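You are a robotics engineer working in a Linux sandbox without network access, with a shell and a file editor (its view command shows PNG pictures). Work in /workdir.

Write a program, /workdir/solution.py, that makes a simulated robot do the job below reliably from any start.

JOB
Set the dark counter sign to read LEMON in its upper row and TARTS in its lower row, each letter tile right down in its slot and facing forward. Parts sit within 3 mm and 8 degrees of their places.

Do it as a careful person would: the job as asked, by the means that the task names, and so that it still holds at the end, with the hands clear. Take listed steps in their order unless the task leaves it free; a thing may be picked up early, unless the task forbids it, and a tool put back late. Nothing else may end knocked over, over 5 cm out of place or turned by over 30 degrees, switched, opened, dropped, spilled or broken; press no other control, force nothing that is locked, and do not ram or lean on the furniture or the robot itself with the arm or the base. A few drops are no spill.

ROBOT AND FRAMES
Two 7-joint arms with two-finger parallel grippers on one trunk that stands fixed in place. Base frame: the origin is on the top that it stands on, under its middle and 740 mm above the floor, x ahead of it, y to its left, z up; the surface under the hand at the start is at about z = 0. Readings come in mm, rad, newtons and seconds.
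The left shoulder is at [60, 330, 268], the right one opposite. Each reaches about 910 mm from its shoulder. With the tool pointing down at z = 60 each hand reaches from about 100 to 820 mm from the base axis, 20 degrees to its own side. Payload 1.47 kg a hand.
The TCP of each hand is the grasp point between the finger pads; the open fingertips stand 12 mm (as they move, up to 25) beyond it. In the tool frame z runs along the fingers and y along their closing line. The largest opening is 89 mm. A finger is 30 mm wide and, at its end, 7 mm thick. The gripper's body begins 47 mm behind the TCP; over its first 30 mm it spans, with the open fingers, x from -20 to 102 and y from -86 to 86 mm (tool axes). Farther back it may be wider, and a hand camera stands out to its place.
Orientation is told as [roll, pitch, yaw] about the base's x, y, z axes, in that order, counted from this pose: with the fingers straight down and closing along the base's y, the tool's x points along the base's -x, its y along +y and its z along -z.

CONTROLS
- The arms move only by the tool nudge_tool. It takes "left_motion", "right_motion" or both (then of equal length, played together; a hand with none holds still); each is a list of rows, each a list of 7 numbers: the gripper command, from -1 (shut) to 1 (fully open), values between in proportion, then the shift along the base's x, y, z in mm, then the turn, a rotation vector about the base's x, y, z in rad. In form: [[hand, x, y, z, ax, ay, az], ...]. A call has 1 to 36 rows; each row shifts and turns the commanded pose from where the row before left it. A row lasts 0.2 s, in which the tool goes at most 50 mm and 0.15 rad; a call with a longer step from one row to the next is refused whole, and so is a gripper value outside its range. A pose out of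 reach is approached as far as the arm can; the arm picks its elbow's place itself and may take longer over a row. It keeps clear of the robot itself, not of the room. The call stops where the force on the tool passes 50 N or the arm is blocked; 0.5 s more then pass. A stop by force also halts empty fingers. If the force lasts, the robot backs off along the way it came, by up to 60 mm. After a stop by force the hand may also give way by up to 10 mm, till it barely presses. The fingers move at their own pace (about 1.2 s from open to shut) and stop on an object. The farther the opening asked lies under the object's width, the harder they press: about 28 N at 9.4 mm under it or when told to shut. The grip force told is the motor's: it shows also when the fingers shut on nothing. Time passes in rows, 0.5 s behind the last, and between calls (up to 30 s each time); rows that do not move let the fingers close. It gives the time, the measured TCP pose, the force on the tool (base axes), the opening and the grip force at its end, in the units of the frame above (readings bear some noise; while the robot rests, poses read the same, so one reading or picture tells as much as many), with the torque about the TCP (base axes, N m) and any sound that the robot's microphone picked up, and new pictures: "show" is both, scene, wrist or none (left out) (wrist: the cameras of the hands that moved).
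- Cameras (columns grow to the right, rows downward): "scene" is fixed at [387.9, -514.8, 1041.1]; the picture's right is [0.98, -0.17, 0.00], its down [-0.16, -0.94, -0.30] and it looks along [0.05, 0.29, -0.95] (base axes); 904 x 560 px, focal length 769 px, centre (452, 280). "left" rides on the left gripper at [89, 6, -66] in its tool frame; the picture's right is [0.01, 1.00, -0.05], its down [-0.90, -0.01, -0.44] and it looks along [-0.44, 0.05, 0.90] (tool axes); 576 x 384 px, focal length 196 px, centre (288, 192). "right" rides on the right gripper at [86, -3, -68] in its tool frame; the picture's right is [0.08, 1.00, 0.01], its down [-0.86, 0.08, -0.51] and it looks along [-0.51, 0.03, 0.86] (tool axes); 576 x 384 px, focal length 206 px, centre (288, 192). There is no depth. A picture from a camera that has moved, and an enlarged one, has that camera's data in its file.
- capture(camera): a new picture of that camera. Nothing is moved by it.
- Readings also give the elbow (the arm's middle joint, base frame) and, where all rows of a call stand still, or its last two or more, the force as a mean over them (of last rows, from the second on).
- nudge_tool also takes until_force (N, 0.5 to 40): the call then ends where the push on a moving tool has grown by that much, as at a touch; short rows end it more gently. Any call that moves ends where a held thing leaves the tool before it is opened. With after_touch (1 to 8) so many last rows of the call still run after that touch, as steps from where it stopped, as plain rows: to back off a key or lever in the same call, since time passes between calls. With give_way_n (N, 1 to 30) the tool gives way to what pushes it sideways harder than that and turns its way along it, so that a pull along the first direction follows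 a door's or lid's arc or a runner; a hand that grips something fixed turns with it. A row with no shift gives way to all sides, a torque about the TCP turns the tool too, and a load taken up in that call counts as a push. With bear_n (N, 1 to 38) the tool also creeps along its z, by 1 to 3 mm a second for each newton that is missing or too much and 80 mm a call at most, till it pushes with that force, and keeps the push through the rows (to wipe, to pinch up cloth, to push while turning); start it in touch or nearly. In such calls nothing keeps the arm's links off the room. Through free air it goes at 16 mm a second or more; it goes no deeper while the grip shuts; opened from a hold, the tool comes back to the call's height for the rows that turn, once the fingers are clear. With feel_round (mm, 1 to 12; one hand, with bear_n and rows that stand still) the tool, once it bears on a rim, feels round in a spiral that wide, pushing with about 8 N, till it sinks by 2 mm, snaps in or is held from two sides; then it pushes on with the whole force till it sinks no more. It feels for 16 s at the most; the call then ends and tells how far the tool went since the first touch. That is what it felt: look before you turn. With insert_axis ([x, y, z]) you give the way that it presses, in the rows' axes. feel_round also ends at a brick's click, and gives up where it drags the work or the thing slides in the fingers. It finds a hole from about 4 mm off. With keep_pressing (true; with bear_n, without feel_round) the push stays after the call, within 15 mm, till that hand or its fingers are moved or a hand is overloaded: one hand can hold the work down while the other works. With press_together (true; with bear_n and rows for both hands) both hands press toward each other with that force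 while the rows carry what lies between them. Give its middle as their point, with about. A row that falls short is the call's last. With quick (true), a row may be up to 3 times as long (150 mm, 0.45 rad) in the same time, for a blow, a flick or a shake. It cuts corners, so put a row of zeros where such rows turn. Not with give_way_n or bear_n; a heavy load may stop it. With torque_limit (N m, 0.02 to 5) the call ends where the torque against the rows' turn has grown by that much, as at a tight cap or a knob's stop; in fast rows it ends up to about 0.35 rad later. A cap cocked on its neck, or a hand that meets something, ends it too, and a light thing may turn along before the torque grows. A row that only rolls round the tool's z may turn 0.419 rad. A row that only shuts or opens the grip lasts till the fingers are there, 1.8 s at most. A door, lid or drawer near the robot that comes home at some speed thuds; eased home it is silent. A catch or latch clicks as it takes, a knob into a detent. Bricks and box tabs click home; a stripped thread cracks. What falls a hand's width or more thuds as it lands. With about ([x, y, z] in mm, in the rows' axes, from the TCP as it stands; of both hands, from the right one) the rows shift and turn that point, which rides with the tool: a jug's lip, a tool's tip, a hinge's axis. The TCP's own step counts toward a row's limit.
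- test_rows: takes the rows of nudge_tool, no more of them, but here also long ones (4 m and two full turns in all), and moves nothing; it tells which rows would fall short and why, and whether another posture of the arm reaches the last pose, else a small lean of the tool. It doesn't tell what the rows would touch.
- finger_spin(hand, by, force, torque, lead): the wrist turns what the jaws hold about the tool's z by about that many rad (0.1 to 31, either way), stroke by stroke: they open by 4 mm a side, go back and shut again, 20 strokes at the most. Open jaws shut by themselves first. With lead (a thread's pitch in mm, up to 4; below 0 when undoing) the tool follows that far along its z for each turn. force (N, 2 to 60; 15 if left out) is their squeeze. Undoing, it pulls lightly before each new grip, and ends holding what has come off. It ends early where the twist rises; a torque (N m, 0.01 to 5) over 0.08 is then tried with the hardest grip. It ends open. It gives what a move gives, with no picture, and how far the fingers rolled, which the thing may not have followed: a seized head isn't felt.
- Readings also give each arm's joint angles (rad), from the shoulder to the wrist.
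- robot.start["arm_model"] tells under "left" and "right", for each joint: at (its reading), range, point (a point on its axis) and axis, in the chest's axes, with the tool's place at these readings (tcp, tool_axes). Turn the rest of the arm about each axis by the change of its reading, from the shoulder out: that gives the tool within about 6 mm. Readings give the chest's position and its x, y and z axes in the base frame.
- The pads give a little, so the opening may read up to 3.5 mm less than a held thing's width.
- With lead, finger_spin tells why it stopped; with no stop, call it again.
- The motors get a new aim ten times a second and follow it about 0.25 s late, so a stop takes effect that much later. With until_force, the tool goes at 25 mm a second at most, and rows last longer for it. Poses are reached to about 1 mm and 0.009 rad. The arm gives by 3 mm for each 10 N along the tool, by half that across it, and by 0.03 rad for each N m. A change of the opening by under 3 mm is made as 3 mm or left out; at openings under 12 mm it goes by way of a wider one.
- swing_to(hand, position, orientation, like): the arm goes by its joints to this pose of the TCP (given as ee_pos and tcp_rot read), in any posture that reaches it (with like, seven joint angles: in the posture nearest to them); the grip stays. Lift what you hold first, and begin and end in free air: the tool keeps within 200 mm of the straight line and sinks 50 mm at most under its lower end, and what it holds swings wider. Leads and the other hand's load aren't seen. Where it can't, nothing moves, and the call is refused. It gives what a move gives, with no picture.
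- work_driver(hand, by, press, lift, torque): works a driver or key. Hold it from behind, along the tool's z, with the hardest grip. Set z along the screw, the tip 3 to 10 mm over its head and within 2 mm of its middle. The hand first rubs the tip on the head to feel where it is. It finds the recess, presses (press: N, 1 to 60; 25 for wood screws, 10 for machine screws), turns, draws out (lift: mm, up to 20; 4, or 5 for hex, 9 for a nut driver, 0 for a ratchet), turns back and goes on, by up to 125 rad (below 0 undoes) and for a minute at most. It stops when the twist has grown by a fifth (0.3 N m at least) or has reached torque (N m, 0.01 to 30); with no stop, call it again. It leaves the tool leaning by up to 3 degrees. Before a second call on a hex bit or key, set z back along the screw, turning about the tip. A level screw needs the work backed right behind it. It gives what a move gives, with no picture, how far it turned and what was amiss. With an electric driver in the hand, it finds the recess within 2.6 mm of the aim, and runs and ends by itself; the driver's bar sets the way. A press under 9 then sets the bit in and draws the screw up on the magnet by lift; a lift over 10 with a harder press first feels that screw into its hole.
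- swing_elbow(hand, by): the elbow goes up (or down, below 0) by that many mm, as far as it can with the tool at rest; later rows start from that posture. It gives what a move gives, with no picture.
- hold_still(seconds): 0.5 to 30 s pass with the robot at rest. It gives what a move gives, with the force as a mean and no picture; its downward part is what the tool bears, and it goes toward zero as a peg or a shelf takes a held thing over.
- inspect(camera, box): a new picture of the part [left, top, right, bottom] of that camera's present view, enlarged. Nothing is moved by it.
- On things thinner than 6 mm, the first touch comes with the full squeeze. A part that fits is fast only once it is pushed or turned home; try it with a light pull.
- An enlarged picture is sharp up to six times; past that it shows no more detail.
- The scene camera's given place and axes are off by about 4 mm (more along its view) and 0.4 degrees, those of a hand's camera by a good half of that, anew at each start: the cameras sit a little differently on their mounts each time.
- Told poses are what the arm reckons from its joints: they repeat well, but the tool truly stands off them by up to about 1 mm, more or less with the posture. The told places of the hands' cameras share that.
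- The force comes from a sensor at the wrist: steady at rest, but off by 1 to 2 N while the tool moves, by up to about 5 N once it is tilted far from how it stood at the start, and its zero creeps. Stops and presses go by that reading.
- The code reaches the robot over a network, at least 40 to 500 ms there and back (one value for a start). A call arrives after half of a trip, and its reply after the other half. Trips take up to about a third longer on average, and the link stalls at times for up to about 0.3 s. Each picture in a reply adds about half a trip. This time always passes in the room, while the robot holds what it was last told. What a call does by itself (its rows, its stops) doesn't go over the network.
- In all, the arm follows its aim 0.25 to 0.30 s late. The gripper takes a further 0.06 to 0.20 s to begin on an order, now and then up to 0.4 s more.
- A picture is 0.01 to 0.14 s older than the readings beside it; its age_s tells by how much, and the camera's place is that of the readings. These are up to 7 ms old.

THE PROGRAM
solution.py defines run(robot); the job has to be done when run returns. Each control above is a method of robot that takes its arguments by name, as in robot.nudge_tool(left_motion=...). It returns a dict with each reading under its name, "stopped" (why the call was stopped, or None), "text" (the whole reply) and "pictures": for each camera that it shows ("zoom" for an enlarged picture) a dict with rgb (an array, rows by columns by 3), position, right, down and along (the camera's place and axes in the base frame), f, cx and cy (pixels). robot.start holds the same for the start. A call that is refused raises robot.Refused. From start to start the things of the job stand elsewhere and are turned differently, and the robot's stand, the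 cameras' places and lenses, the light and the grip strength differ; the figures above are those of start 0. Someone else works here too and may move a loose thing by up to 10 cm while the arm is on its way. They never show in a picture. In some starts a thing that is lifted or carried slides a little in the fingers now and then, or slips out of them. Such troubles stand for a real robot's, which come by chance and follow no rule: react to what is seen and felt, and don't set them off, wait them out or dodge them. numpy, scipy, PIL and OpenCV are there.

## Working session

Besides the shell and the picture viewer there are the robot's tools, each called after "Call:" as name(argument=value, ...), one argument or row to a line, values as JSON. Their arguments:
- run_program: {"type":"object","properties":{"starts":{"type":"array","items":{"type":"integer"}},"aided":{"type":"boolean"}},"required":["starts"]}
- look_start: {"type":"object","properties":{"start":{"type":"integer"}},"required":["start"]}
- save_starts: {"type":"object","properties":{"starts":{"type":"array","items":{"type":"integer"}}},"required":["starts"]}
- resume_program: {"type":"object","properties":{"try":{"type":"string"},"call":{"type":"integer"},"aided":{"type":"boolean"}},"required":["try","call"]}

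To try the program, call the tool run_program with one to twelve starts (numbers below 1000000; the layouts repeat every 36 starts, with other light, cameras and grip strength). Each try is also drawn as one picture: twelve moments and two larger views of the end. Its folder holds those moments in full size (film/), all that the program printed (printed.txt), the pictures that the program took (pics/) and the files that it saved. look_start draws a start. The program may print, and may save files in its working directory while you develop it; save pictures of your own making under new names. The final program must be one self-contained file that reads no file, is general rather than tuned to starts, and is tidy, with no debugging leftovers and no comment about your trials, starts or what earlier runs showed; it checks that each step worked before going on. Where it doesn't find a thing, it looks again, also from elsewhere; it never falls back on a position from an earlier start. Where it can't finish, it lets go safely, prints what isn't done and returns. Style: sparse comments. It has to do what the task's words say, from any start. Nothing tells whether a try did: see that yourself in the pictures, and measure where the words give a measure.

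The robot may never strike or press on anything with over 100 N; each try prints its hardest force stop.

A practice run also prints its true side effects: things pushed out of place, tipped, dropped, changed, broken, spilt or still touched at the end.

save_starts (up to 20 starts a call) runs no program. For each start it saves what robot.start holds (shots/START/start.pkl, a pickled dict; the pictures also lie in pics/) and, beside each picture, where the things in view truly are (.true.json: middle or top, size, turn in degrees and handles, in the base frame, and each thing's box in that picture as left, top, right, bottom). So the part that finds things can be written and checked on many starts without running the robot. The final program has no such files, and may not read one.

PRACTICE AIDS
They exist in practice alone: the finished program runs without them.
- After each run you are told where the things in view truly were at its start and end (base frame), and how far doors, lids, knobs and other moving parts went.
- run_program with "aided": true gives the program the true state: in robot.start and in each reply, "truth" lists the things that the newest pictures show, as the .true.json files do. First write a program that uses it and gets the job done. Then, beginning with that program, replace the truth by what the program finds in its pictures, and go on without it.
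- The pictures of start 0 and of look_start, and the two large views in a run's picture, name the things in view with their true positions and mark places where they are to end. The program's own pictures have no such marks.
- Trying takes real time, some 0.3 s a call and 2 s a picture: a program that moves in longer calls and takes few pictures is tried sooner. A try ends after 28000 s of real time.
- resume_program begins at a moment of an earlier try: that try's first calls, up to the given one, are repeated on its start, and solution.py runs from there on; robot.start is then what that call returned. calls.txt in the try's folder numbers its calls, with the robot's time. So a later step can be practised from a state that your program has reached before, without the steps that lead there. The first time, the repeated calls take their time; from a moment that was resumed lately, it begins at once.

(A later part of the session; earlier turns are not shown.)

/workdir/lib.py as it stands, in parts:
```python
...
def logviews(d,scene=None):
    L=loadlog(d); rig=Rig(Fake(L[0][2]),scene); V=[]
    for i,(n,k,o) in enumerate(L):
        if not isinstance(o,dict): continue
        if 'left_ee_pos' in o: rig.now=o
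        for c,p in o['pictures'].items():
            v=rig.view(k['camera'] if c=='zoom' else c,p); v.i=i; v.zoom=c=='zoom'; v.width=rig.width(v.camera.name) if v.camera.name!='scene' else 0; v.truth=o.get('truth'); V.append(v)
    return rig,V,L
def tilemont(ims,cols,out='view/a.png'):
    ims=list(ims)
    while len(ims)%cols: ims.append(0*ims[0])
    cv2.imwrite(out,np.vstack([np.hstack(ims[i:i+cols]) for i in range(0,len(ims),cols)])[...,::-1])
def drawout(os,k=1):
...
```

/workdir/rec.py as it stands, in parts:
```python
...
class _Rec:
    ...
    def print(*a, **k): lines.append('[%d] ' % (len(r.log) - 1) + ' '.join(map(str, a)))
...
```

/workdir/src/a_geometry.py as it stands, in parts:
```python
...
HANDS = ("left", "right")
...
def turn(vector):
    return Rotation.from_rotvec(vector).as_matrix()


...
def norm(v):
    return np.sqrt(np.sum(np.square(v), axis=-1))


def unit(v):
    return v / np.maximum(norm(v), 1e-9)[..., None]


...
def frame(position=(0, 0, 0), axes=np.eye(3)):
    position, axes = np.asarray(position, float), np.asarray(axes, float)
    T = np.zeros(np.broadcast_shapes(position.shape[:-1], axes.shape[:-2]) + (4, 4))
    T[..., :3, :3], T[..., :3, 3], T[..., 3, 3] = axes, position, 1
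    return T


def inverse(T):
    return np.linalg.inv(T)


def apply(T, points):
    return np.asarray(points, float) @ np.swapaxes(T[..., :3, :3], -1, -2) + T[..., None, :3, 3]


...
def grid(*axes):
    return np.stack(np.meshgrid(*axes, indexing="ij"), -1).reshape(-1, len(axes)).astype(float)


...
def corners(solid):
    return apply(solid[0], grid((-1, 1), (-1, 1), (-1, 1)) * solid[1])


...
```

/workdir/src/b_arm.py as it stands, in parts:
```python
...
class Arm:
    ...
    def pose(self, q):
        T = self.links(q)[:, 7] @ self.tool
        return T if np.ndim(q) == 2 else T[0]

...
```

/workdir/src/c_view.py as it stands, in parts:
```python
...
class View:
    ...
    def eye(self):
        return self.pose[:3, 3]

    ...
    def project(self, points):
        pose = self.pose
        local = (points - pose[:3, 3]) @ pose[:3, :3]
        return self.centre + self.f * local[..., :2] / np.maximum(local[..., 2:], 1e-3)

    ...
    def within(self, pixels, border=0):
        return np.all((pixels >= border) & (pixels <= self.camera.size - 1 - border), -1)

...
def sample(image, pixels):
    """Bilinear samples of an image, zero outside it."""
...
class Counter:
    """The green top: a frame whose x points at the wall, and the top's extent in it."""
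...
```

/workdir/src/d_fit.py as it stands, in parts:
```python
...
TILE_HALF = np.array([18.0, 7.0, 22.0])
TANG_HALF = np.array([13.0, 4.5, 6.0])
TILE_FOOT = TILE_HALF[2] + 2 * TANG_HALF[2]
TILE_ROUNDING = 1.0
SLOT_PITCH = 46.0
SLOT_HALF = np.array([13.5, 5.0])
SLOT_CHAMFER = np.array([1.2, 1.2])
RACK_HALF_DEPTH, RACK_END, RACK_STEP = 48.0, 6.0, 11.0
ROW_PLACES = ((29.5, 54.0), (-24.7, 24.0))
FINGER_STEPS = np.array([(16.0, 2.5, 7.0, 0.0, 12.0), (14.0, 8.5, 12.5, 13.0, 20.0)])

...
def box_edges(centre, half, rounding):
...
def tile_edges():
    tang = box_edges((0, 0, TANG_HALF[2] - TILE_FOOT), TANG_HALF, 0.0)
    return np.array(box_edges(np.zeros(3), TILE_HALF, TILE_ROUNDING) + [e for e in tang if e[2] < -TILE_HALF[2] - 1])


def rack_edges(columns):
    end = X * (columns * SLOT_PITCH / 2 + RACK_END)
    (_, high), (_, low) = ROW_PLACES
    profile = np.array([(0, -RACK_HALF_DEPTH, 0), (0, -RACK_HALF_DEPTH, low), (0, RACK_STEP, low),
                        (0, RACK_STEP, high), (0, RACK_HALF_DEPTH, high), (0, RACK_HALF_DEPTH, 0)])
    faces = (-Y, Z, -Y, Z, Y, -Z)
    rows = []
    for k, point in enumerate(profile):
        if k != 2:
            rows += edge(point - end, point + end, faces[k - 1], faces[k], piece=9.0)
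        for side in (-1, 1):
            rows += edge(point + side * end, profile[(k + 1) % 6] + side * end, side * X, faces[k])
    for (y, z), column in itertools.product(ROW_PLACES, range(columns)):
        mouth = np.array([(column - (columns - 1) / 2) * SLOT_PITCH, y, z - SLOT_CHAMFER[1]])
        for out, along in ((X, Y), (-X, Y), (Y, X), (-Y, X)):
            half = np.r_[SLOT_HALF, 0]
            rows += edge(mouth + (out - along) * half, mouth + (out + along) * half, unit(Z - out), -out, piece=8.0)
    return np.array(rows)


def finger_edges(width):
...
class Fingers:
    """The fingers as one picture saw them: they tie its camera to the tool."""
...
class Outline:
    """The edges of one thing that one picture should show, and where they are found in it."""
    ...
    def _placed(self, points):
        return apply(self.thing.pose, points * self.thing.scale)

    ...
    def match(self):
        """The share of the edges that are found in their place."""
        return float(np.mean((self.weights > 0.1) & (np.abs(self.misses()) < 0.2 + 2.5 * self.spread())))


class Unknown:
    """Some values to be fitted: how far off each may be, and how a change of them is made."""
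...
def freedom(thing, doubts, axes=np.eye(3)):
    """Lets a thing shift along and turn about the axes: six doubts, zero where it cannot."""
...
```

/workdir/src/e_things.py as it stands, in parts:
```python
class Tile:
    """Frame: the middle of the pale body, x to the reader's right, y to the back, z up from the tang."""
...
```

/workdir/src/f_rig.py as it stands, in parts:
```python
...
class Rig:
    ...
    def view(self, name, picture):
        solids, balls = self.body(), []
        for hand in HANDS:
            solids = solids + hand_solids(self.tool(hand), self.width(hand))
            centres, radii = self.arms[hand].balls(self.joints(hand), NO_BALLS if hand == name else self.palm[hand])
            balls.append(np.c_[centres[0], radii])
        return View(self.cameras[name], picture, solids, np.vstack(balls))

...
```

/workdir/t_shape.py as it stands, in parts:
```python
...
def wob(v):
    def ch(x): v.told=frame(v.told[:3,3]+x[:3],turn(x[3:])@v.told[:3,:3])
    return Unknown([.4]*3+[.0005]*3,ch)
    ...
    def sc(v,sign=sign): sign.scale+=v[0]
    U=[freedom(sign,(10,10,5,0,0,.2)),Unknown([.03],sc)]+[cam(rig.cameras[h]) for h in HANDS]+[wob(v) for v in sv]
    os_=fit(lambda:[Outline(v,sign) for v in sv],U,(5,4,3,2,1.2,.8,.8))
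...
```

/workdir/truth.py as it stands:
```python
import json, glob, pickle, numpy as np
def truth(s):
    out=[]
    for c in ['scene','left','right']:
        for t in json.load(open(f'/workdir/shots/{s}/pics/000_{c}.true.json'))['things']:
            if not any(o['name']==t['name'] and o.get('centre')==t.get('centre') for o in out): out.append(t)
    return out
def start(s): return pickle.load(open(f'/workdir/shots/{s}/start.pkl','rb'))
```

View /workdir/view/a.png

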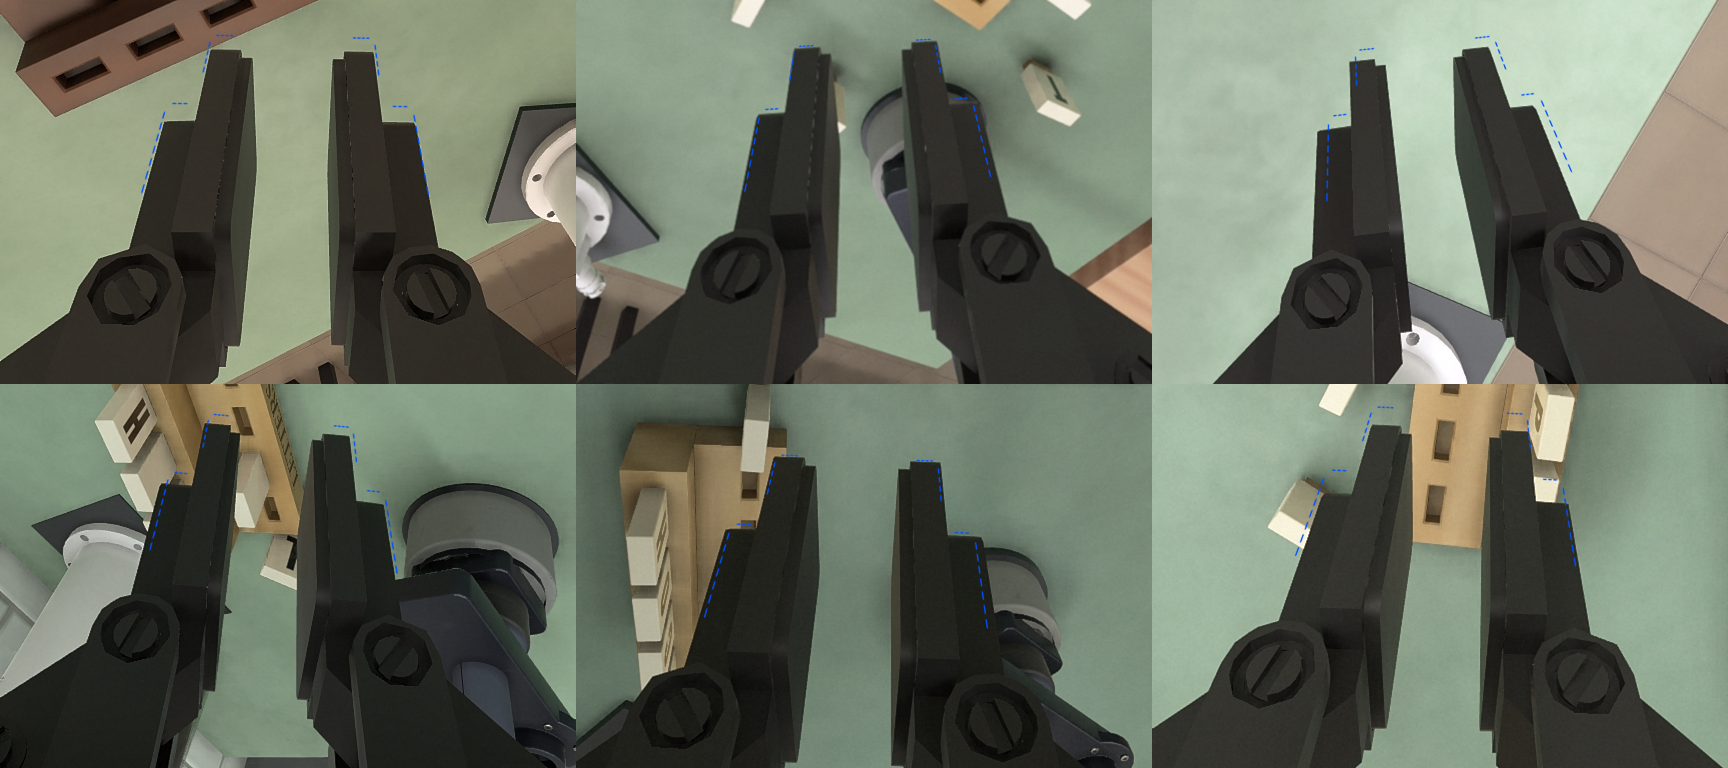

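```bash
cd /workdir && cat >> t_shape.py <<'E'
FINGER_STEPS[:]=[(15,2.5,7,1,12),(11,8.5,12.5,14,20)]
# outlines whose points follow the shape constants
class O2(Outline):
    def __init__(s,*a,**k):
        super().__init__(*a,**k); s.off=s.points-s.thing.edges[s.shown,:3]
    def pixels(s): return s.view.project(s._placed(s.thing.edges[s.shown,:3]+s.off)) if hasattr(s,'off') else super().pixels()
pairs=[];U=[];things=[]
for rig,sign,sv,fv,tv,u,t in D:
    U+=u; pairs+=[(v,sign,True) for v in sv]; things.append(sign)
    for v in fv:
        f=Fingers(v,v.width); f.w=v.width; things.append(f); pairs.append((v,f,False))
names=['fx','fo','fb','rx','ro','rb','step','yu','zu','yl','zl','sx','sy','ch','hd','end','tx','ty','tz','gx','gy','gz','round']
P=np.array([15,7,1,11,12.5,14,11,29.5,54,-24.7,24,13.5,5,1.2,48,6,18,7,22,13,4.5,6,1.])
dou=np.array([.3,1,2,2,2,3]+[1]*9+[.001]+[.5]*6+[.001])
def setp(d):
    global RACK_STEP,ROW_PLACES,RACK_HALF_DEPTH,RACK_END,TILE_FOOT,TILE_ROUNDING
    P[:]+=d; p=dict(zip(names,P))
    FINGER_STEPS[:]=[(p['fx'],p['fo']-4.3,p['fo'],p['fb'],12),(p['rx'],p['ro']-4,p['ro'],p['rb'],20)]
    RACK_STEP=p['step'];ROW_PLACES=((p['yu'],p['zu']),(p['yl'],p['zl']));SLOT_HALF[:]=p['sx'],p['sy'];SLOT_CHAMFER[1]=p['ch'];RACK_HALF_DEPTH=p['hd'];RACK_END=p['end']
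    TILE_HALF[:]=p['tx'],p['ty'],p['tz'];TANG_HALF[:]=p['gx'],p['gy'],p['gz'];TILE_FOOT=p['tz']+2*p['gz']
    r=rack_edges(5); te=tile_edges()
    for t in things: t.edges=r if isinstance(t,Rack) else te if isinstance(t,Tile) else finger_edges(t.w)
# loose tiles
for (rig,sign,sv,fv,tv,u,_),s in zip(D,(21,25,9)):
    for t in truth(s):
        if 'tile' not in t['name'] or t['foot_top_z'][0]>1: continue
        c=np.array(t['centre'],float)
        vs=[v for v in tv if v.f>600 and norm(v.project(c[None])[0]-(288,192))<60]
        if len(vs)<2: continue
        best=None
        rests=[(np.eye(3),TILE_FOOT)] if t['tilt']<10 else [(turn(Y*np.pi/2),18)] if c[2]>8 else [(turn(X*np.pi/2),7)]
        for R,h in rests:
            for yaw in ([0] if t['tilt']<10 else [0,90,180,270]):
                tile=Tile(frame((c[0],c[1],sign.pose[2,3]+h*sign.scale),turn(Z*np.radians(t['yaw']+yaw))@R),sign.scale)
                os_=fit(lambda:[Outline(v,tile) for v in vs],[freedom(tile,(10,10,1,0,0,.3))]+[wob(v) for v in vs]*(t['tilt']<10))
                m=np.mean([o.match() for o in os_])
                if best is None or m>best[0]: best=m,tile
        m,tile=best; print(s,t['name'],t['tilt'],round(m,2),tile.pose[:3,3]-c)
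        if m>.5: things.append(tile); pairs+=[(v,tile,True) for v in vs]; U+=[freedom(tile,(10,10,.1,0,0,.3))]+[wob(v) for v in vs]
os_=fit(lambda:[O2(v,t,behind_robot=b) for v,t,b in pairs],U,(3,2))
U.append(Unknown(dou,setp))
os_=fit(lambda:[O2(v,t,behind_robot=b) for v,t,b in pairs],U,(2,1.5,1.2,.8,.8))
print(dict(zip(names,P.round(2).tolist())))
for rig,sign,sv,fv,tv,u,t in D:
    print(u[0].total,sign.scale*242,[rig.cameras[h].error*[1,1,1,57,57,57] for h in HANDS],np.std([x.total for x in u[4:]],0)[:3])
print(np.array([o.match() for o in os_]))
tilemont([drawout([o]) for o in os_ if isinstance(o.thing,Fingers)][:3]+[drawout([o]) for o in os_ if isinstance(o.thing,Tile) and abs(o.thing.pose[2,2])<.5][:6],3)
E
time python t_shape.py | tail -28
```

```text
runs/006_start21 d [ 0.62 -0.65 -1.35  0.01] scale 232.9616591917471 [233.0, 93.0, 52.0] [1.0, 0.99, 0.97, 0.99, 0.92, 0.98, 0.98, 0.98]
  left [ 0.71  2.27  4.23  0.35 -0.09  0.02]
  right [ 0.17 -0.59 -4.26 -0.18 -0.    0.25]
 wob [0.19 0.14 0.46 0.01 0.01 0.02]
runs/006_start25 d [ 0.4   0.29 -0.84  0.  ] scale 225.49712741496913 [226.0, 90.0, 50.0] [1.0, 0.91, 0.97, 0.98, 1.0, 0.99, 0.98, 1.0]
  left [-2.37  1.96  0.72  0.44 -0.09 -0.16]
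  right [ 1.09  3.12 -2.4   0.27  0.17 -0.12]
 wob [0.2  0.12 0.4  0.01 0.01 0.03]
runs/006_start9 d [-0.49 -0.42  0.47  0.  ] scale 229.98894485069675 [230.0, 91.0, 51.0] [0.95, 0.95, 1.0, 1.0, 0.98, 0.97, 1.0, 1.0]
  left [ 2.65 -4.97  4.6  -0.27 -0.06 -0.04]
  right [ 0.93  5.04  4.52  0.62 -0.19 -0.15]
 wob [0.16 0.09 0.23 0.01 0.02 0.02]
21 letter t tile 0 0.97 [-0.09 -0.59  6.85]
21 letter s tile 90 0.51 [-0.33 -1.05 -1.43]
21 letter l tile 0 0.99 [0.11 0.51 6.21]
25 letter t tile 0 0.99 [-0.26 -0.23  6.12]
25 letter t tile 90 0.64 [ 0.47 -0.53 -1.81]
25 letter s tile 0 0.99 [ 0.96 -0.7   5.99]
25 letter l tile 0 0.96 [ 1.04 -0.35  5.11]
25 letter n tile 0 0.99 [-0.91 -0.72  5.63]
9 letter t tile 0 1.0 [-0.35  0.79  7.36]
9 letter t tile 0 1.0 [ 0.36 -0.03  7.16]
9 letter s tile 0 0.99 [-0.3  -0.58  6.77]
9 letter l tile 90 0.59 [-0.46  0.03 -0.05]
9 letter n tile 0 0.99 [-0.59 -0.19  7.11]Traceback (most recent call last):
  File "/workdir/t_shape.py", line 66, in <module>
    os_=fit(lambda:[O2(v,t,behind_robot=b) for v,t,b in pairs],U,(2,1.5,1.2,.8,.8))
  File "/workdir/src/d_fit.py", line 192, in fit
    columns.append((np.concatenate([o.misses() for o in outlines]) - misses) * 1e3)
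                                    ~~~~~~~~^^
  File "/workdir/src/d_fit.py", line 142, in misses
    return np.sum((self.pixels() - self.found) * self.normals, 1) / self.zoom
                   ~~~~~~~~~~~^^
  File "/workdir/t_shape.py", line 30, in pixels
    def pixels(s): return s.view.project(s._placed(s.thing.edges[s.shown,:3]+s.off)) if hasattr(s,'off') else super().pixels()
                                                   ~~~~~~~~~~~~~^^^^^^^^^^^^
IndexError: boolean index did not match indexed array along axis 0; size of axis is 313 but size of corresponding boolean axis is 309

real	0m27.602s
user	0m40.867s
sys	0m0.666s
```

View /workdir/view/a.png

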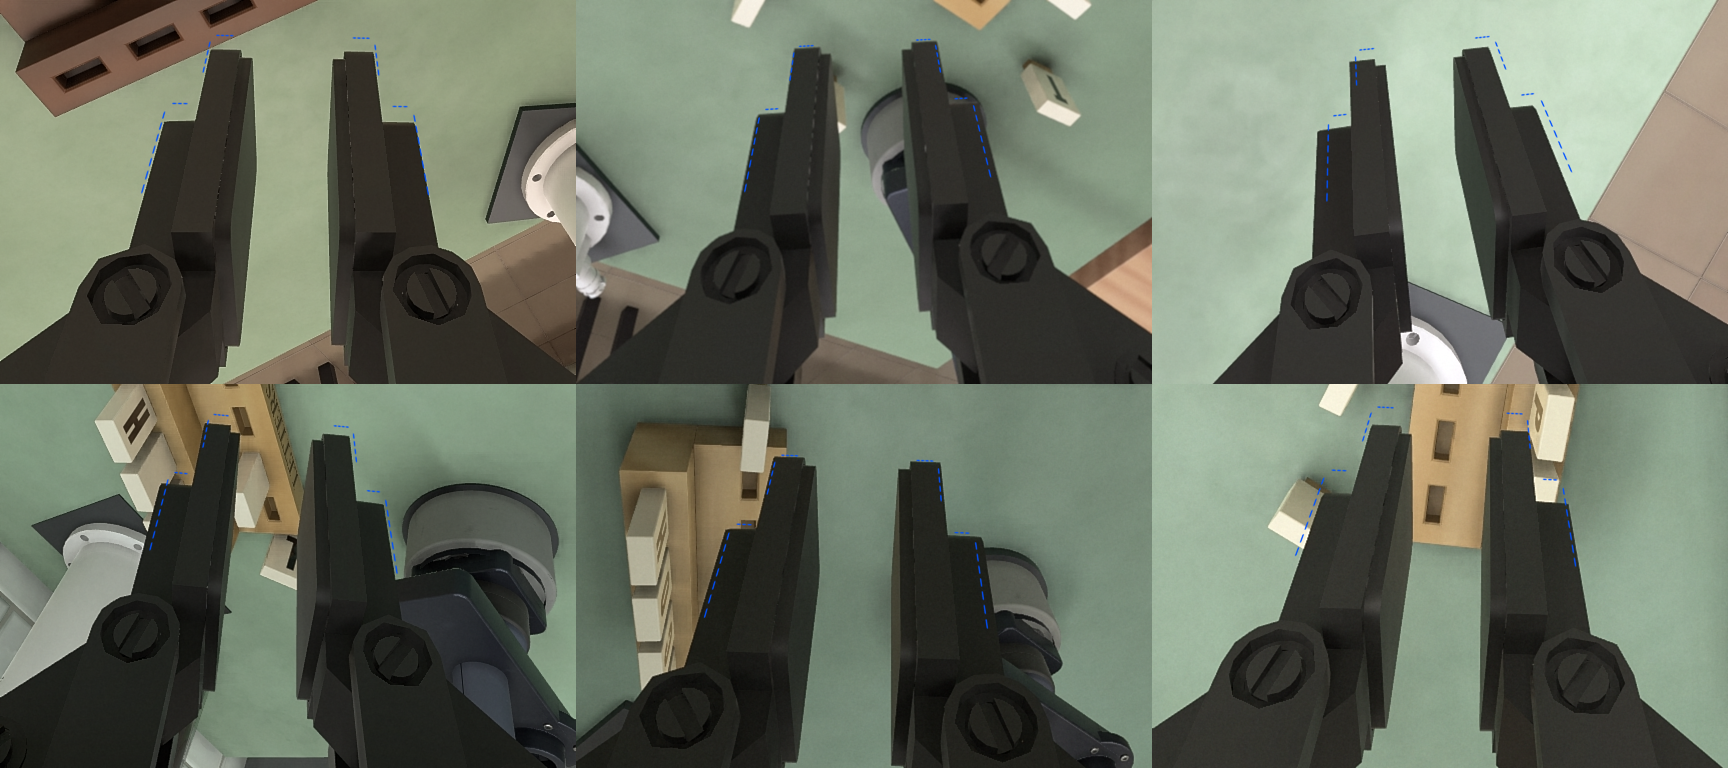

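```bash
cd /workdir && python - <<'E'
s=open('t_shape.py').read()
s=s.replace("# outlines whose","""_cnt={};_k=[0,None]
def edge(a,b,n1,n2,rounding=0.,piece=6.,trim=1.5):
    a,b=np.asarray(a,float),np.asarray(b,float); a,b=a+trim*unit(b-a),b-trim*unit(b-a)
    _k[0]+=1; c=_cnt.setdefault(tuple(_k),max(1,round(norm(b-a)/piece)))
    return [np.r_[a+(b-a)*(k+.5)/c,(b-a)/c/2,n1,n2,rounding] for k in range(c)]
def wrapf(f):
    def g(*a): _k[:]=0,f.__name__; return f(*a)
    return g
rack_edges,tile_edges,finger_edges=map(wrapf,(rack_edges,tile_edges,finger_edges))
# outlines whose""")
s=s.replace("@R),sign.scale)\n","@R),sign.scale)\n                if t['tilt']>10: tile.pose=tile.pose@frame(6*Z)\n")
open('t_shape.py','w').write(s)
E
time python t_shape.py | tail -22
```

```text
  right [ 0.93  5.04  4.52  0.62 -0.19 -0.15]
 wob [0.16 0.09 0.23 0.01 0.02 0.02]
21 letter t tile 0 0.97 [-0.09 -0.59  6.85]
21 letter s tile 90 0.98 [-4.55  3.68 -1.35]
21 letter l tile 0 0.99 [0.11 0.51 6.21]
25 letter t tile 0 0.99 [-0.26 -0.23  6.12]
25 letter t tile 90 0.97 [-0.7  -5.56 -0.59]
25 letter s tile 0 0.99 [ 0.96 -0.7   5.99]
25 letter l tile 0 0.96 [ 1.04 -0.35  5.11]
25 letter n tile 0 0.99 [-0.91 -0.72  5.63]
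9 letter t tile 0 1.0 [-0.35  0.79  7.36]
9 letter t tile 0 1.0 [ 0.36 -0.03  7.16]
9 letter s tile 0 0.99 [-0.3  -0.58  6.77]
9 letter l tile 90 0.86 [-1.15  4.2   0.19]
9 letter n tile 0 0.99 [-0.59 -0.19  7.11]
{'fx': 15.82, 'fo': 6.9, 'fb': 2.78, 'rx': 7.74, 'ro': 13.89, 'rb': 11.72, 'step': 10.27, 'yu': 28.99, 'zu': 52.94, 'yl': -25.01, 'zl': 23.0, 'sx': 13.47, 'sy': 4.99, 'ch': 0.76, 'hd': 47.9, 'end': 6.0, 'tx': 17.99, 'ty': 7.08, 'tz': 21.99, 'gx': 13.17, 'gy': 4.07, 'gz': 6.0, 'round': 1.0}
[ 0.25 -0.18  0.12  0.01] 233.3404868217855 [array([ 0.85,  0.19,  2.35, -0.14, -0.1 ,  0.03]), array([ 0.08,  0.86, -3.93,  0.05, -0.05,  0.24])] [0.37 0.26 0.51]
[ 0.28 -0.53  0.7   0.  ] 225.43834979114257 [array([-0.67,  0.3 , -0.12,  0.07, -0.28, -0.02]), array([ 2.12,  2.36, -2.82,  0.08,  0.02,  0.04])] [0.47 0.18 0.36]
[-0.59 -0.81  0.86 -0.  ] 230.10608185546442 [array([ 2.38, -3.13,  6.04,  0.03, -0.01,  0.07]), array([ 0.66,  2.45,  4.72,  0.21, -0.17, -0.06])] [0.3  0.09 0.14]
[1.   1.   1.   1.   0.93 1.   0.99 0.99 0.89 1.   1.   0.97 1.   1.   1.   0.9  0.97 0.98 1.   0.96 0.98 1.   0.92 1.   1.   0.94 1.   1.   0.97 0.98 1.   1.   0.97
 0.98 1.   1.   0.94 1.   1.   0.91 1.   1.   1.   0.96 0.97 0.97 0.97 1.   0.99 1.   0.96 0.99 0.99 1.   0.94 1.   1.   1.   1.   1.   1.   0.97 1.   0.99 0.97 1.
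 1.   1.  ]
real	0m43.374s
user	0m57.530s
sys	0m0.819s
```

View /workdir/view/a.png

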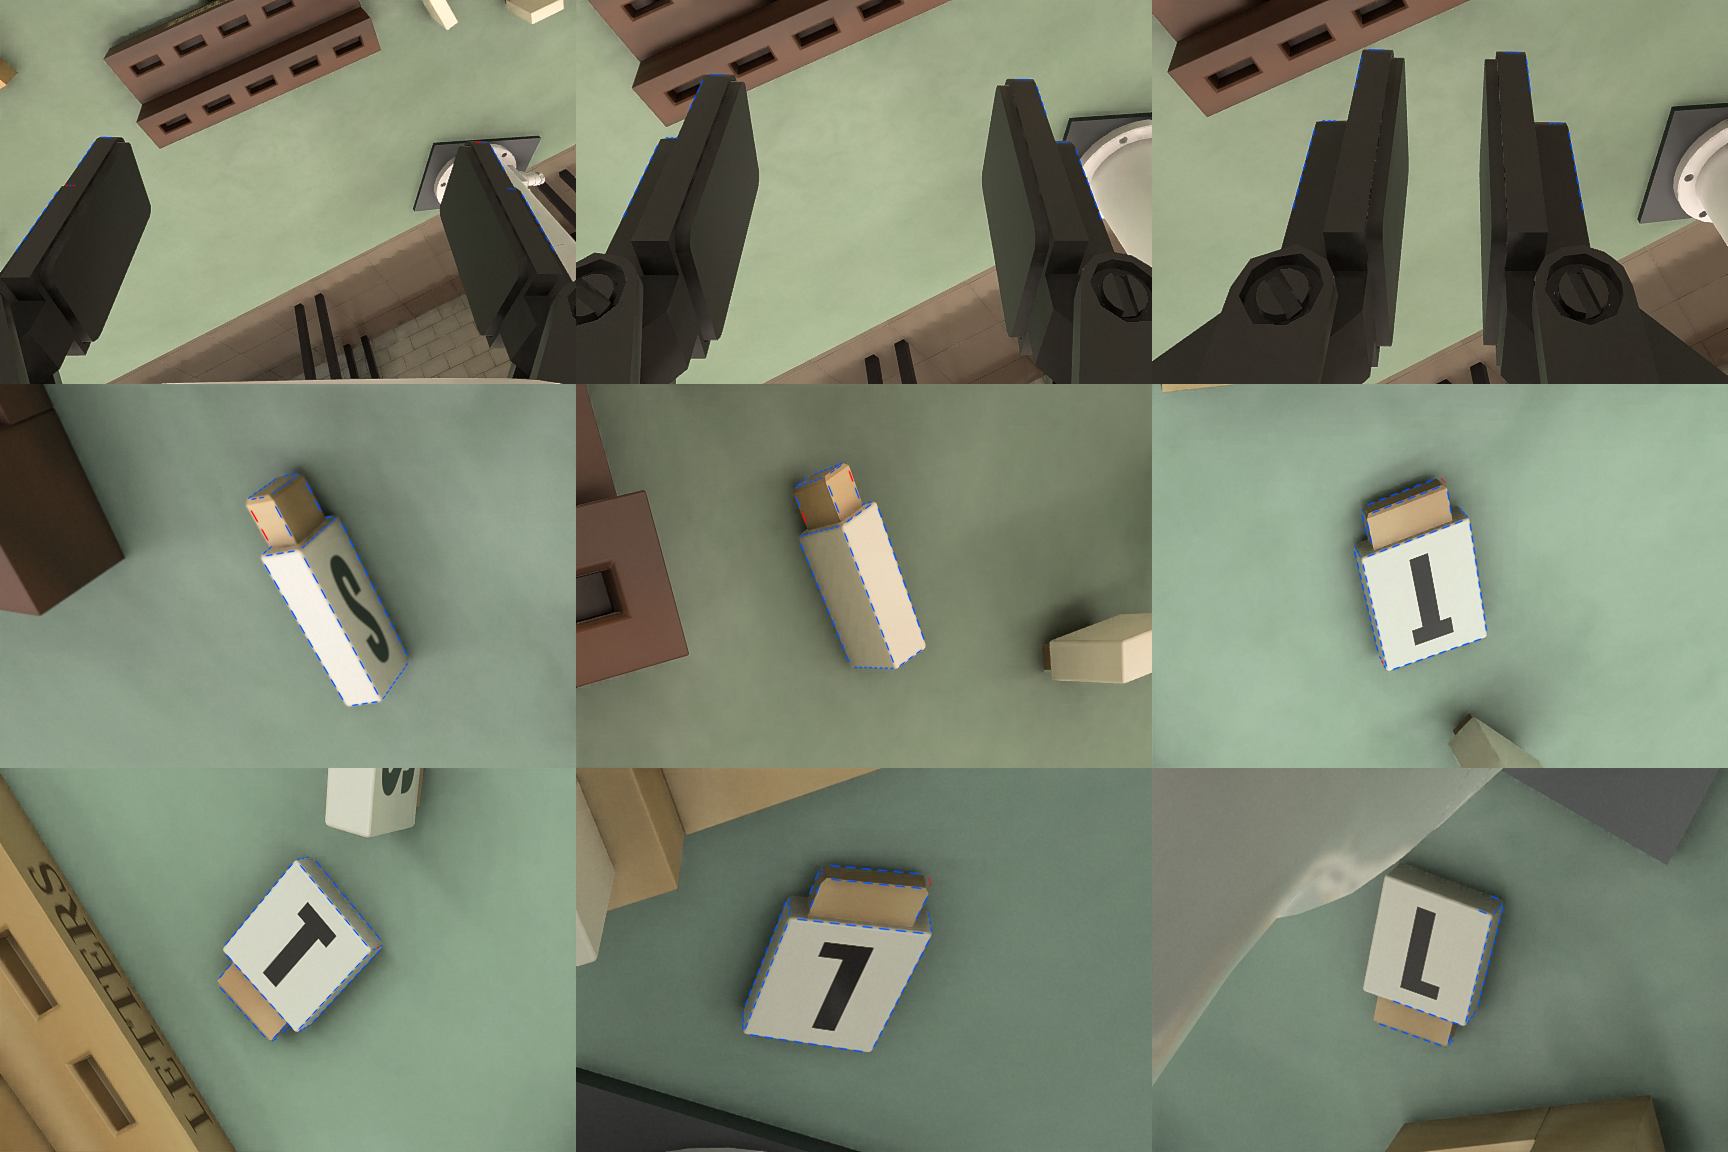

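```bash
cd /workdir && python - <<'E'
s=open('src/d_fit.py').read()
s=s.replace("""    tang = box_edges((0, 0, TANG_HALF[2] - TILE_FOOT), TANG_HALF, 0.0)
    return np.array(box_edges(np.zeros(3), TILE_HALF, TILE_ROUNDING) + [e for e in tang if e[2] < -TILE_HALF[2] - 1])
""","""    tang = np.array(box_edges((0, 0, TANG_HALF[2] - TILE_FOOT), TANG_HALF, 0.0))
    tang[tang[:, 2] < 0.1 - TILE_FOOT, 12] = TANG_ROUNDING
    return np.vstack([box_edges(np.zeros(3), TILE_HALF, TILE_ROUNDING), tang[tang[:, 2] < -TILE_HALF[2] - 1]])
""")
s=s.replace("TILE_ROUNDING = 1.0","TILE_ROUNDING, TANG_ROUNDING = 1.0, 1.5")
s=s.replace("RACK_HALF_DEPTH, RACK_END, RACK_STEP = 48.0, 6.0, 11.0","RACK_HALF_DEPTH, RACK_END, RACK_STEP, RACK_FEET = 48.0, 6.0, 10.2, 1.0")
s=s.replace("((29.5, 54.0), (-24.7, 24.0))","((29.0, 54.0), (-25.0, 24.0))")
s=s.replace("(0, -RACK_HALF_DEPTH, 0)","(0, -RACK_HALF_DEPTH, RACK_FEET)").replace("(0, RACK_HALF_DEPTH, 0)","(0, RACK_HALF_DEPTH, RACK_FEET)")
s=s.replace("SLOT_CHAMFER = np.array([1.2, 1.2])","SLOT_CHAMFER = np.array([1.2, 0.8])")
open('src/d_fit.py','w').write(s)
s=open('t_shape.py').read()
s=s.replace("freedom(sign,(10,10,5,0,0,.2))","freedom(sign,(10,10,.3,0,0,.2))")
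s=s.replace("(10,10,1,0,0,.3)","(10,10,0,0,0,.3)").replace("(10,10,.1,0,0,.3)","(10,10,1,0,0,.3)")
s=s.replace("P=np.array([15,7,1,11,12.5,14,11,29.5,54,-24.7,24,13.5,5,1.2,48","P=np.array([15.5,7,2.4,8,13.9,12,10.2,29,54,-25,24,13.5,5,.8,48")
s=s.replace("FINGER_STEPS[:]=[(15,2.5,7,1,12),(11,8.5,12.5,14,20)]","FINGER_STEPS[:]=[(15.5,2.7,7,2.4,12),(8,9.9,13.9,12,20)]")
s=s.replace("dou=np.array([.3,","dou=np.array([1,")
s+="print(np.array([u.total[2] for u in U if len(u.total)==4]))\n"
open('t_shape.py','w').write(s)
E
time python t_shape.py | tail -9
```

```text
9 letter n tile 0 0.99 [-0.41 -0.47  5.34]
{'fx': 16.02, 'fo': 6.88, 'fb': 2.84, 'rx': 7.9, 'ro': 13.89, 'rb': 11.72, 'step': 10.26, 'yu': 28.98, 'zu': 53.85, 'yl': -25.01, 'zl': 23.9, 'sx': 13.47, 'sy': 4.99, 'ch': 0.75, 'hd': 47.9, 'end': 6.0, 'tx': 18.02, 'ty': 7.11, 'tz': 21.99, 'gx': 13.08, 'gy': 4.57, 'gz': 6.08, 'round': 1.0}
[ 0.26 -0.23 -0.33  0.01] 233.17239220510012 [array([ 0.86,  0.05,  2.22, -0.15, -0.1 ,  0.02]), array([ 0.09,  0.68, -4.  ,  0.02, -0.06,  0.24])] [0.4  0.24 0.54]
[ 0.31 -0.5  -0.08  0.  ] 225.43440668082263 [array([-0.63,  0.12, -0.2 ,  0.05, -0.3 , -0.01]), array([ 2.18,  2.19, -2.9 ,  0.06,  0.  ,  0.07])] [0.47 0.17 0.37]
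[-0.55 -0.81 -0.03 -0.  ] 230.13376287808845 [array([ 2.38, -3.27,  5.95,  0.03, -0.01,  0.08]), array([ 0.67,  2.27,  4.69,  0.19, -0.17, -0.06])] [0.25 0.1  0.12]
[1.   1.   1.   1.   0.94 1.   1.   0.97 0.89 1.   1.   0.97 1.   1.   1.   0.9  0.97 0.98 1.   0.96 0.99 1.   0.92 1.   1.   0.97 1.   1.   0.97 0.98 1.   1.   0.98
 0.98 1.   1.   0.94 1.   1.   0.94 1.   1.   1.   0.96 0.96 0.99 0.97 1.   0.99 1.   0.99 0.99 0.99 1.   0.92 1.   1.   1.   1.   1.   1.   0.97 1.   0.99 0.99 1.
 1.   1.  ]
[-0.33 -0.08 -0.03  0.14 -0.03 -0.14 -0.48  0.95 -0.34 -0.08 -0.04 -0.52 -0.4  -0.39  0.47 -0.48]
real	0m44.909s
user	1m0.275s
sys	0m0.765s
```

```bash
cd /workdir && python - <<'E'
s=open('src/d_fit.py').read()
s=s.replace("FINGER_STEPS = np.array([(16.0, 2.5, 7.0, 0.0, 12.0), (14.0, 8.5, 12.5, 13.0, 20.0)])","FINGER_STEPS = np.array([(16.0, 2.6, 6.9, 2.8, 12.0), (7.9, 9.9, 13.9, 11.7, 20.0)])")
open('src/d_fit.py','w').write(s)
E
grep -n "FINGER_STEPS =\|^RACK_HALF\|^ROW_PLACES\|^SLOT_\|^T[A-Z_, ]* =" src/d_fit.py
cat > t_card.py <<'E'
exec(open('lib.py').read())
import collections
print(collections.Counter(t['name'] for s in range(36) for t in truth(s) if 'tile' not in t['name']))
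ims=[]
for s in (21,25,9):
    rig,V,L=logviews(f'runs/006_start{s}')
    t=[t for t in truth(s) if t['name']=='sign card'][0]
    S=(frame(t['centre'],turn(Z*np.radians(t['yaw']))),np.array(t['size'])/2,0)
    vs=[v for v in V if not v.zoom and v.within(v.project(corners(S))).sum()>=5]
    vs.sort(key=lambda v:-apply(inverse(S[0]),[v.eye])[0,1]-abs(apply(inverse(S[0]),[v.eye])[0,0]))
    for v in vs[:2]:
        im=v.rgb.copy()
        for p in v.project(corners(S)): cv2.circle(im,tuple(np.clip(p,-99,2000).astype(int).tolist()),2,(255,0,0),-1)
        ims.append(cv2.resize(im,(576,384)))
tilemont(ims,3)
E
python t_card.py
```

```text
6:TILE_HALF = np.array([18.0, 7.0, 22.0])
7:TANG_HALF = np.array([13.0, 4.5, 6.0])
8:TILE_FOOT = TILE_HALF[2] + 2 * TANG_HALF[2]
9:TILE_ROUNDING, TANG_ROUNDING = 1.0, 1.5
10:SLOT_PITCH = 46.0
11:SLOT_HALF = np.array([13.5, 5.0])
12:SLOT_CHAMFER = np.array([1.2, 0.8])
13:RACK_HALF_DEPTH, RACK_END, RACK_STEP, RACK_FEET = 48.0, 6.0, 10.2, 1.0
14:ROW_PLACES = ((29.0, 54.0), (-25.0, 24.0))
15:FINGER_STEPS = np.array([(16.0, 2.6, 6.9, 2.8, 12.0), (7.9, 9.9, 13.9, 11.7, 20.0)])
Counter({'letter block': 38, 'counter sign': 36, 'sign card': 21, 'lid': 5, 'glass storage jar': 4})Traceback (most recent call last):
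  File "/workdir/t_card.py", line 7, in <module>
    t=[t for t in truth(s) if t['name']=='sign card'][0]
      ~~~~~~~~~~~~~~~~~~~~~~~~~~~~~~~~~~~~~~~~~~~~~~~^^^
IndexError: list index out of range
```

View /workdir/view/a.png

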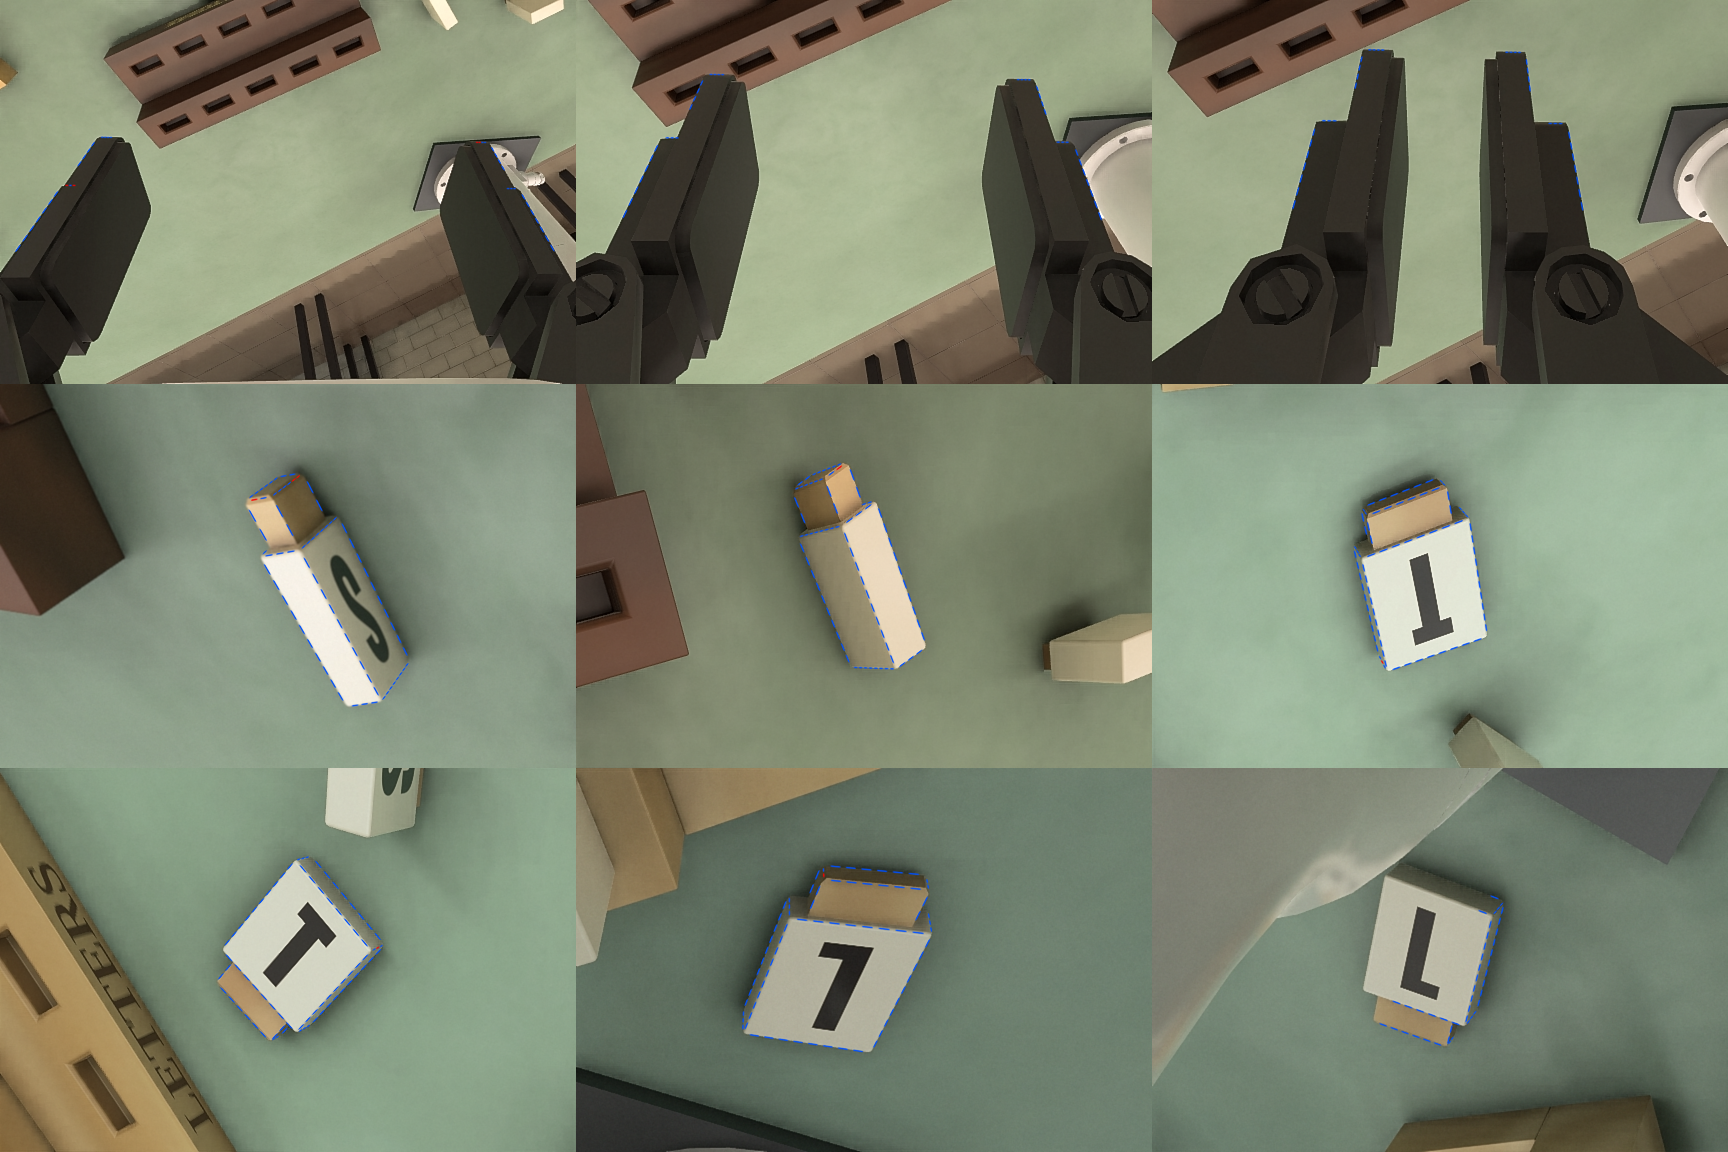

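```bash
cd /workdir && cat >> lib.py <<'E'
def logtruth(L):
    T=[]
    for _,_,o in L:
        for t in (o.get('truth') or []) if isinstance(o,dict) else []:
            if 'centre' in t and not any(u['name']==t['name'] and norm(np.subtract(u['centre'],t['centre']))<5 for u in T): T.append(t)
    return T
E
sed -i "s/t=\[t for t in truth(s) if t\['name'\]=='sign card'\]\[0\]/t=[t for t in logtruth(L) if t['name']=='sign card'][0]; print([(u['name'],u['centre'],u['size']) for u in logtruth(L) if 'tile' not in u['name']])/" t_card.py && python t_card.py
```

```text
Counter({'letter block': 38, 'counter sign': 36, 'sign card': 21, 'lid': 5, 'glass storage jar': 4})
[('counter sign', [389.0, 112.0, 21.0], [233.0, 93.0, 52.0]), ('sign card', [418.0, -159.0, 96.0], [325.0, 160.0, 203.0]), ('letter block', [210.0, -58.0, 21.0], [189.0, 93.0, 52.0]), ('letter block', [699.0, 157.0, 21.0], [189.0, 93.0, 52.0]), ('lid', [973.0, 104.0, 153.0], [95.0, 95.0, 24.0])]
[('counter sign', [357.0, 15.0, 24.0], [226.0, 90.0, 50.0]), ('sign card', [570.0, 305.0, 94.0], [303.0, 149.0, 189.0]), ('letter block', [604.0, 48.0, 24.0], [183.0, 90.0, 50.0]), ('letter block', [164.0, 118.0, 24.0], [183.0, 90.0, 50.0]), ('lid', [-84.0, 389.0, 162.0], [98.0, 98.0, 25.0]), ('glass storage jar', [-84.0, 389.0, 79.0], [98.0, 98.0, 160.0])]
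[('counter sign', [380.0, -25.0, 18.0], [230.0, 91.0, 51.0]), ('letter block', [465.0, -260.0, 18.0], [187.0, 91.0, 51.0]), ('sign card', [673.0, -82.0, 88.0], [305.0, 150.0, 190.0]), ('lid', [148.0, 538.0, 149.0], [93.0, 93.0, 24.0]), ('glass storage jar', [148.0, 538.0, 69.0], [93.0, 93.0, 153.0]), ('letter block', [197.0, 84.0, 18.0], [187.0, 91.0, 51.0])]
```

View /workdir/view/a.png

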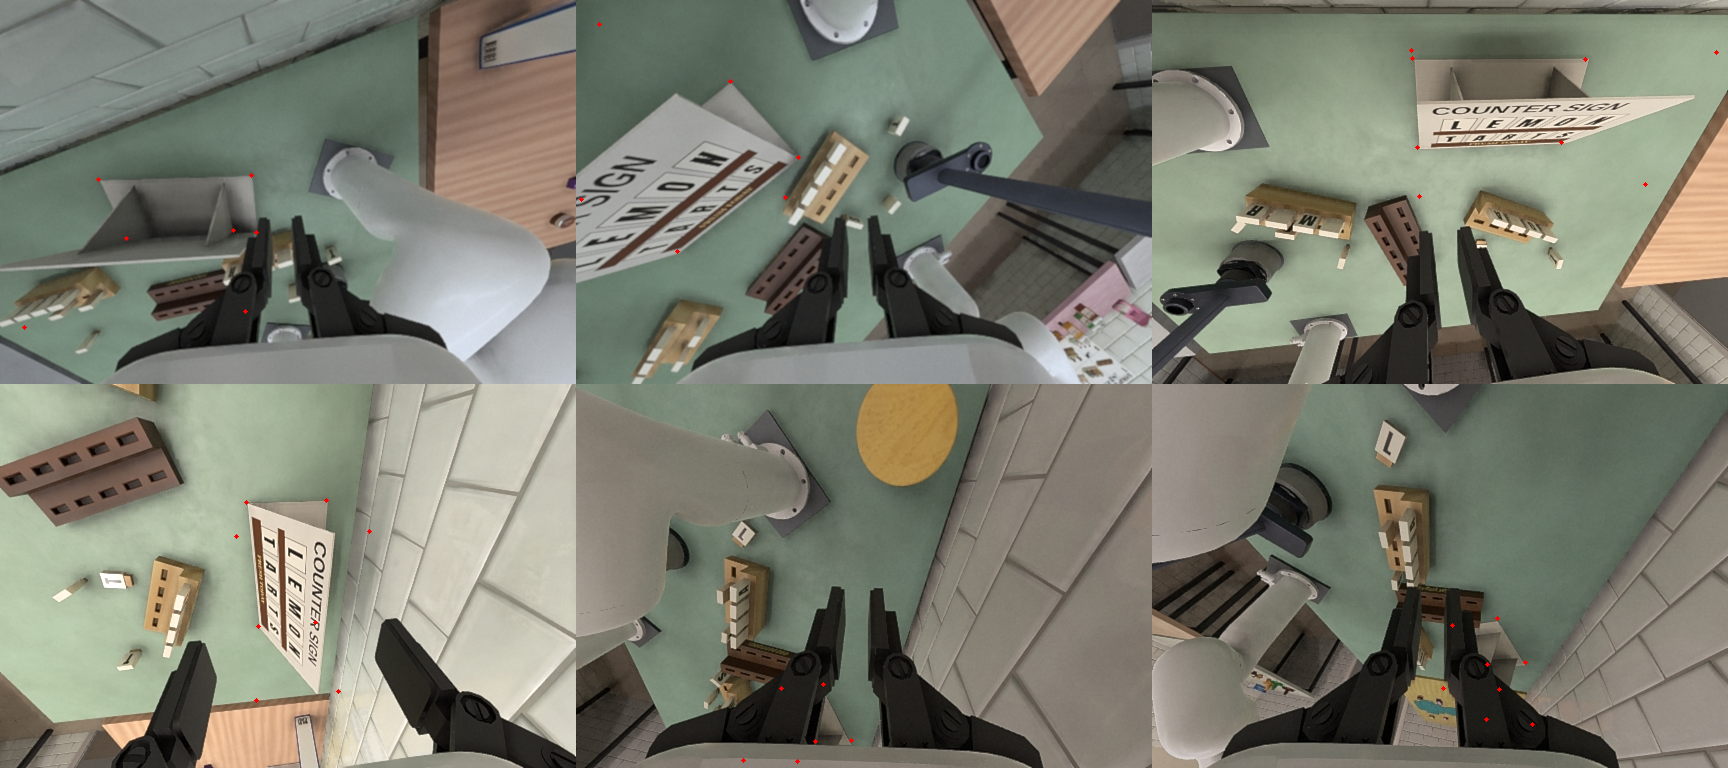

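```bash
cd /workdir && cat > t_card.py <<'E'
exec(open('lib.py').read())
ims=[]
for s in (21,25):
    rig,V,L=logviews(f'runs/006_start{s}')
    t=[t for t in logtruth(L) if t['name']=='sign card'][0]
    T=frame((*t['centre'][:2],t['foot_top_z'][0]),turn(Z*np.radians(t['yaw']))); k=t['size'][0]/300
    def face(lean): 
        g=grid(np.arange(235,-15,-1),np.arange(-165,165,1)); 
        return apply(T,k*np.c_[g[:,1],-74+g[:,0]*np.sin(lean),g[:,0]*np.cos(lean)]).reshape(250,330,3)
    n=T[:3,:3]@(0,-.866,.5)
    vs=[v for v in V if not v.zoom and unit(v.eye-face(.52)[125,165])@n>.2]
    vs.sort(key=lambda v:-sample(v.clear.astype('f4'),v.project(face(.52))).mean())
    for v in vs[:4]: ims.append(sample(v.rgb,v.project(face(np.radians(30)))))
tilemont(ims,4)
E
python t_card.py
```

```text
(no output)
```

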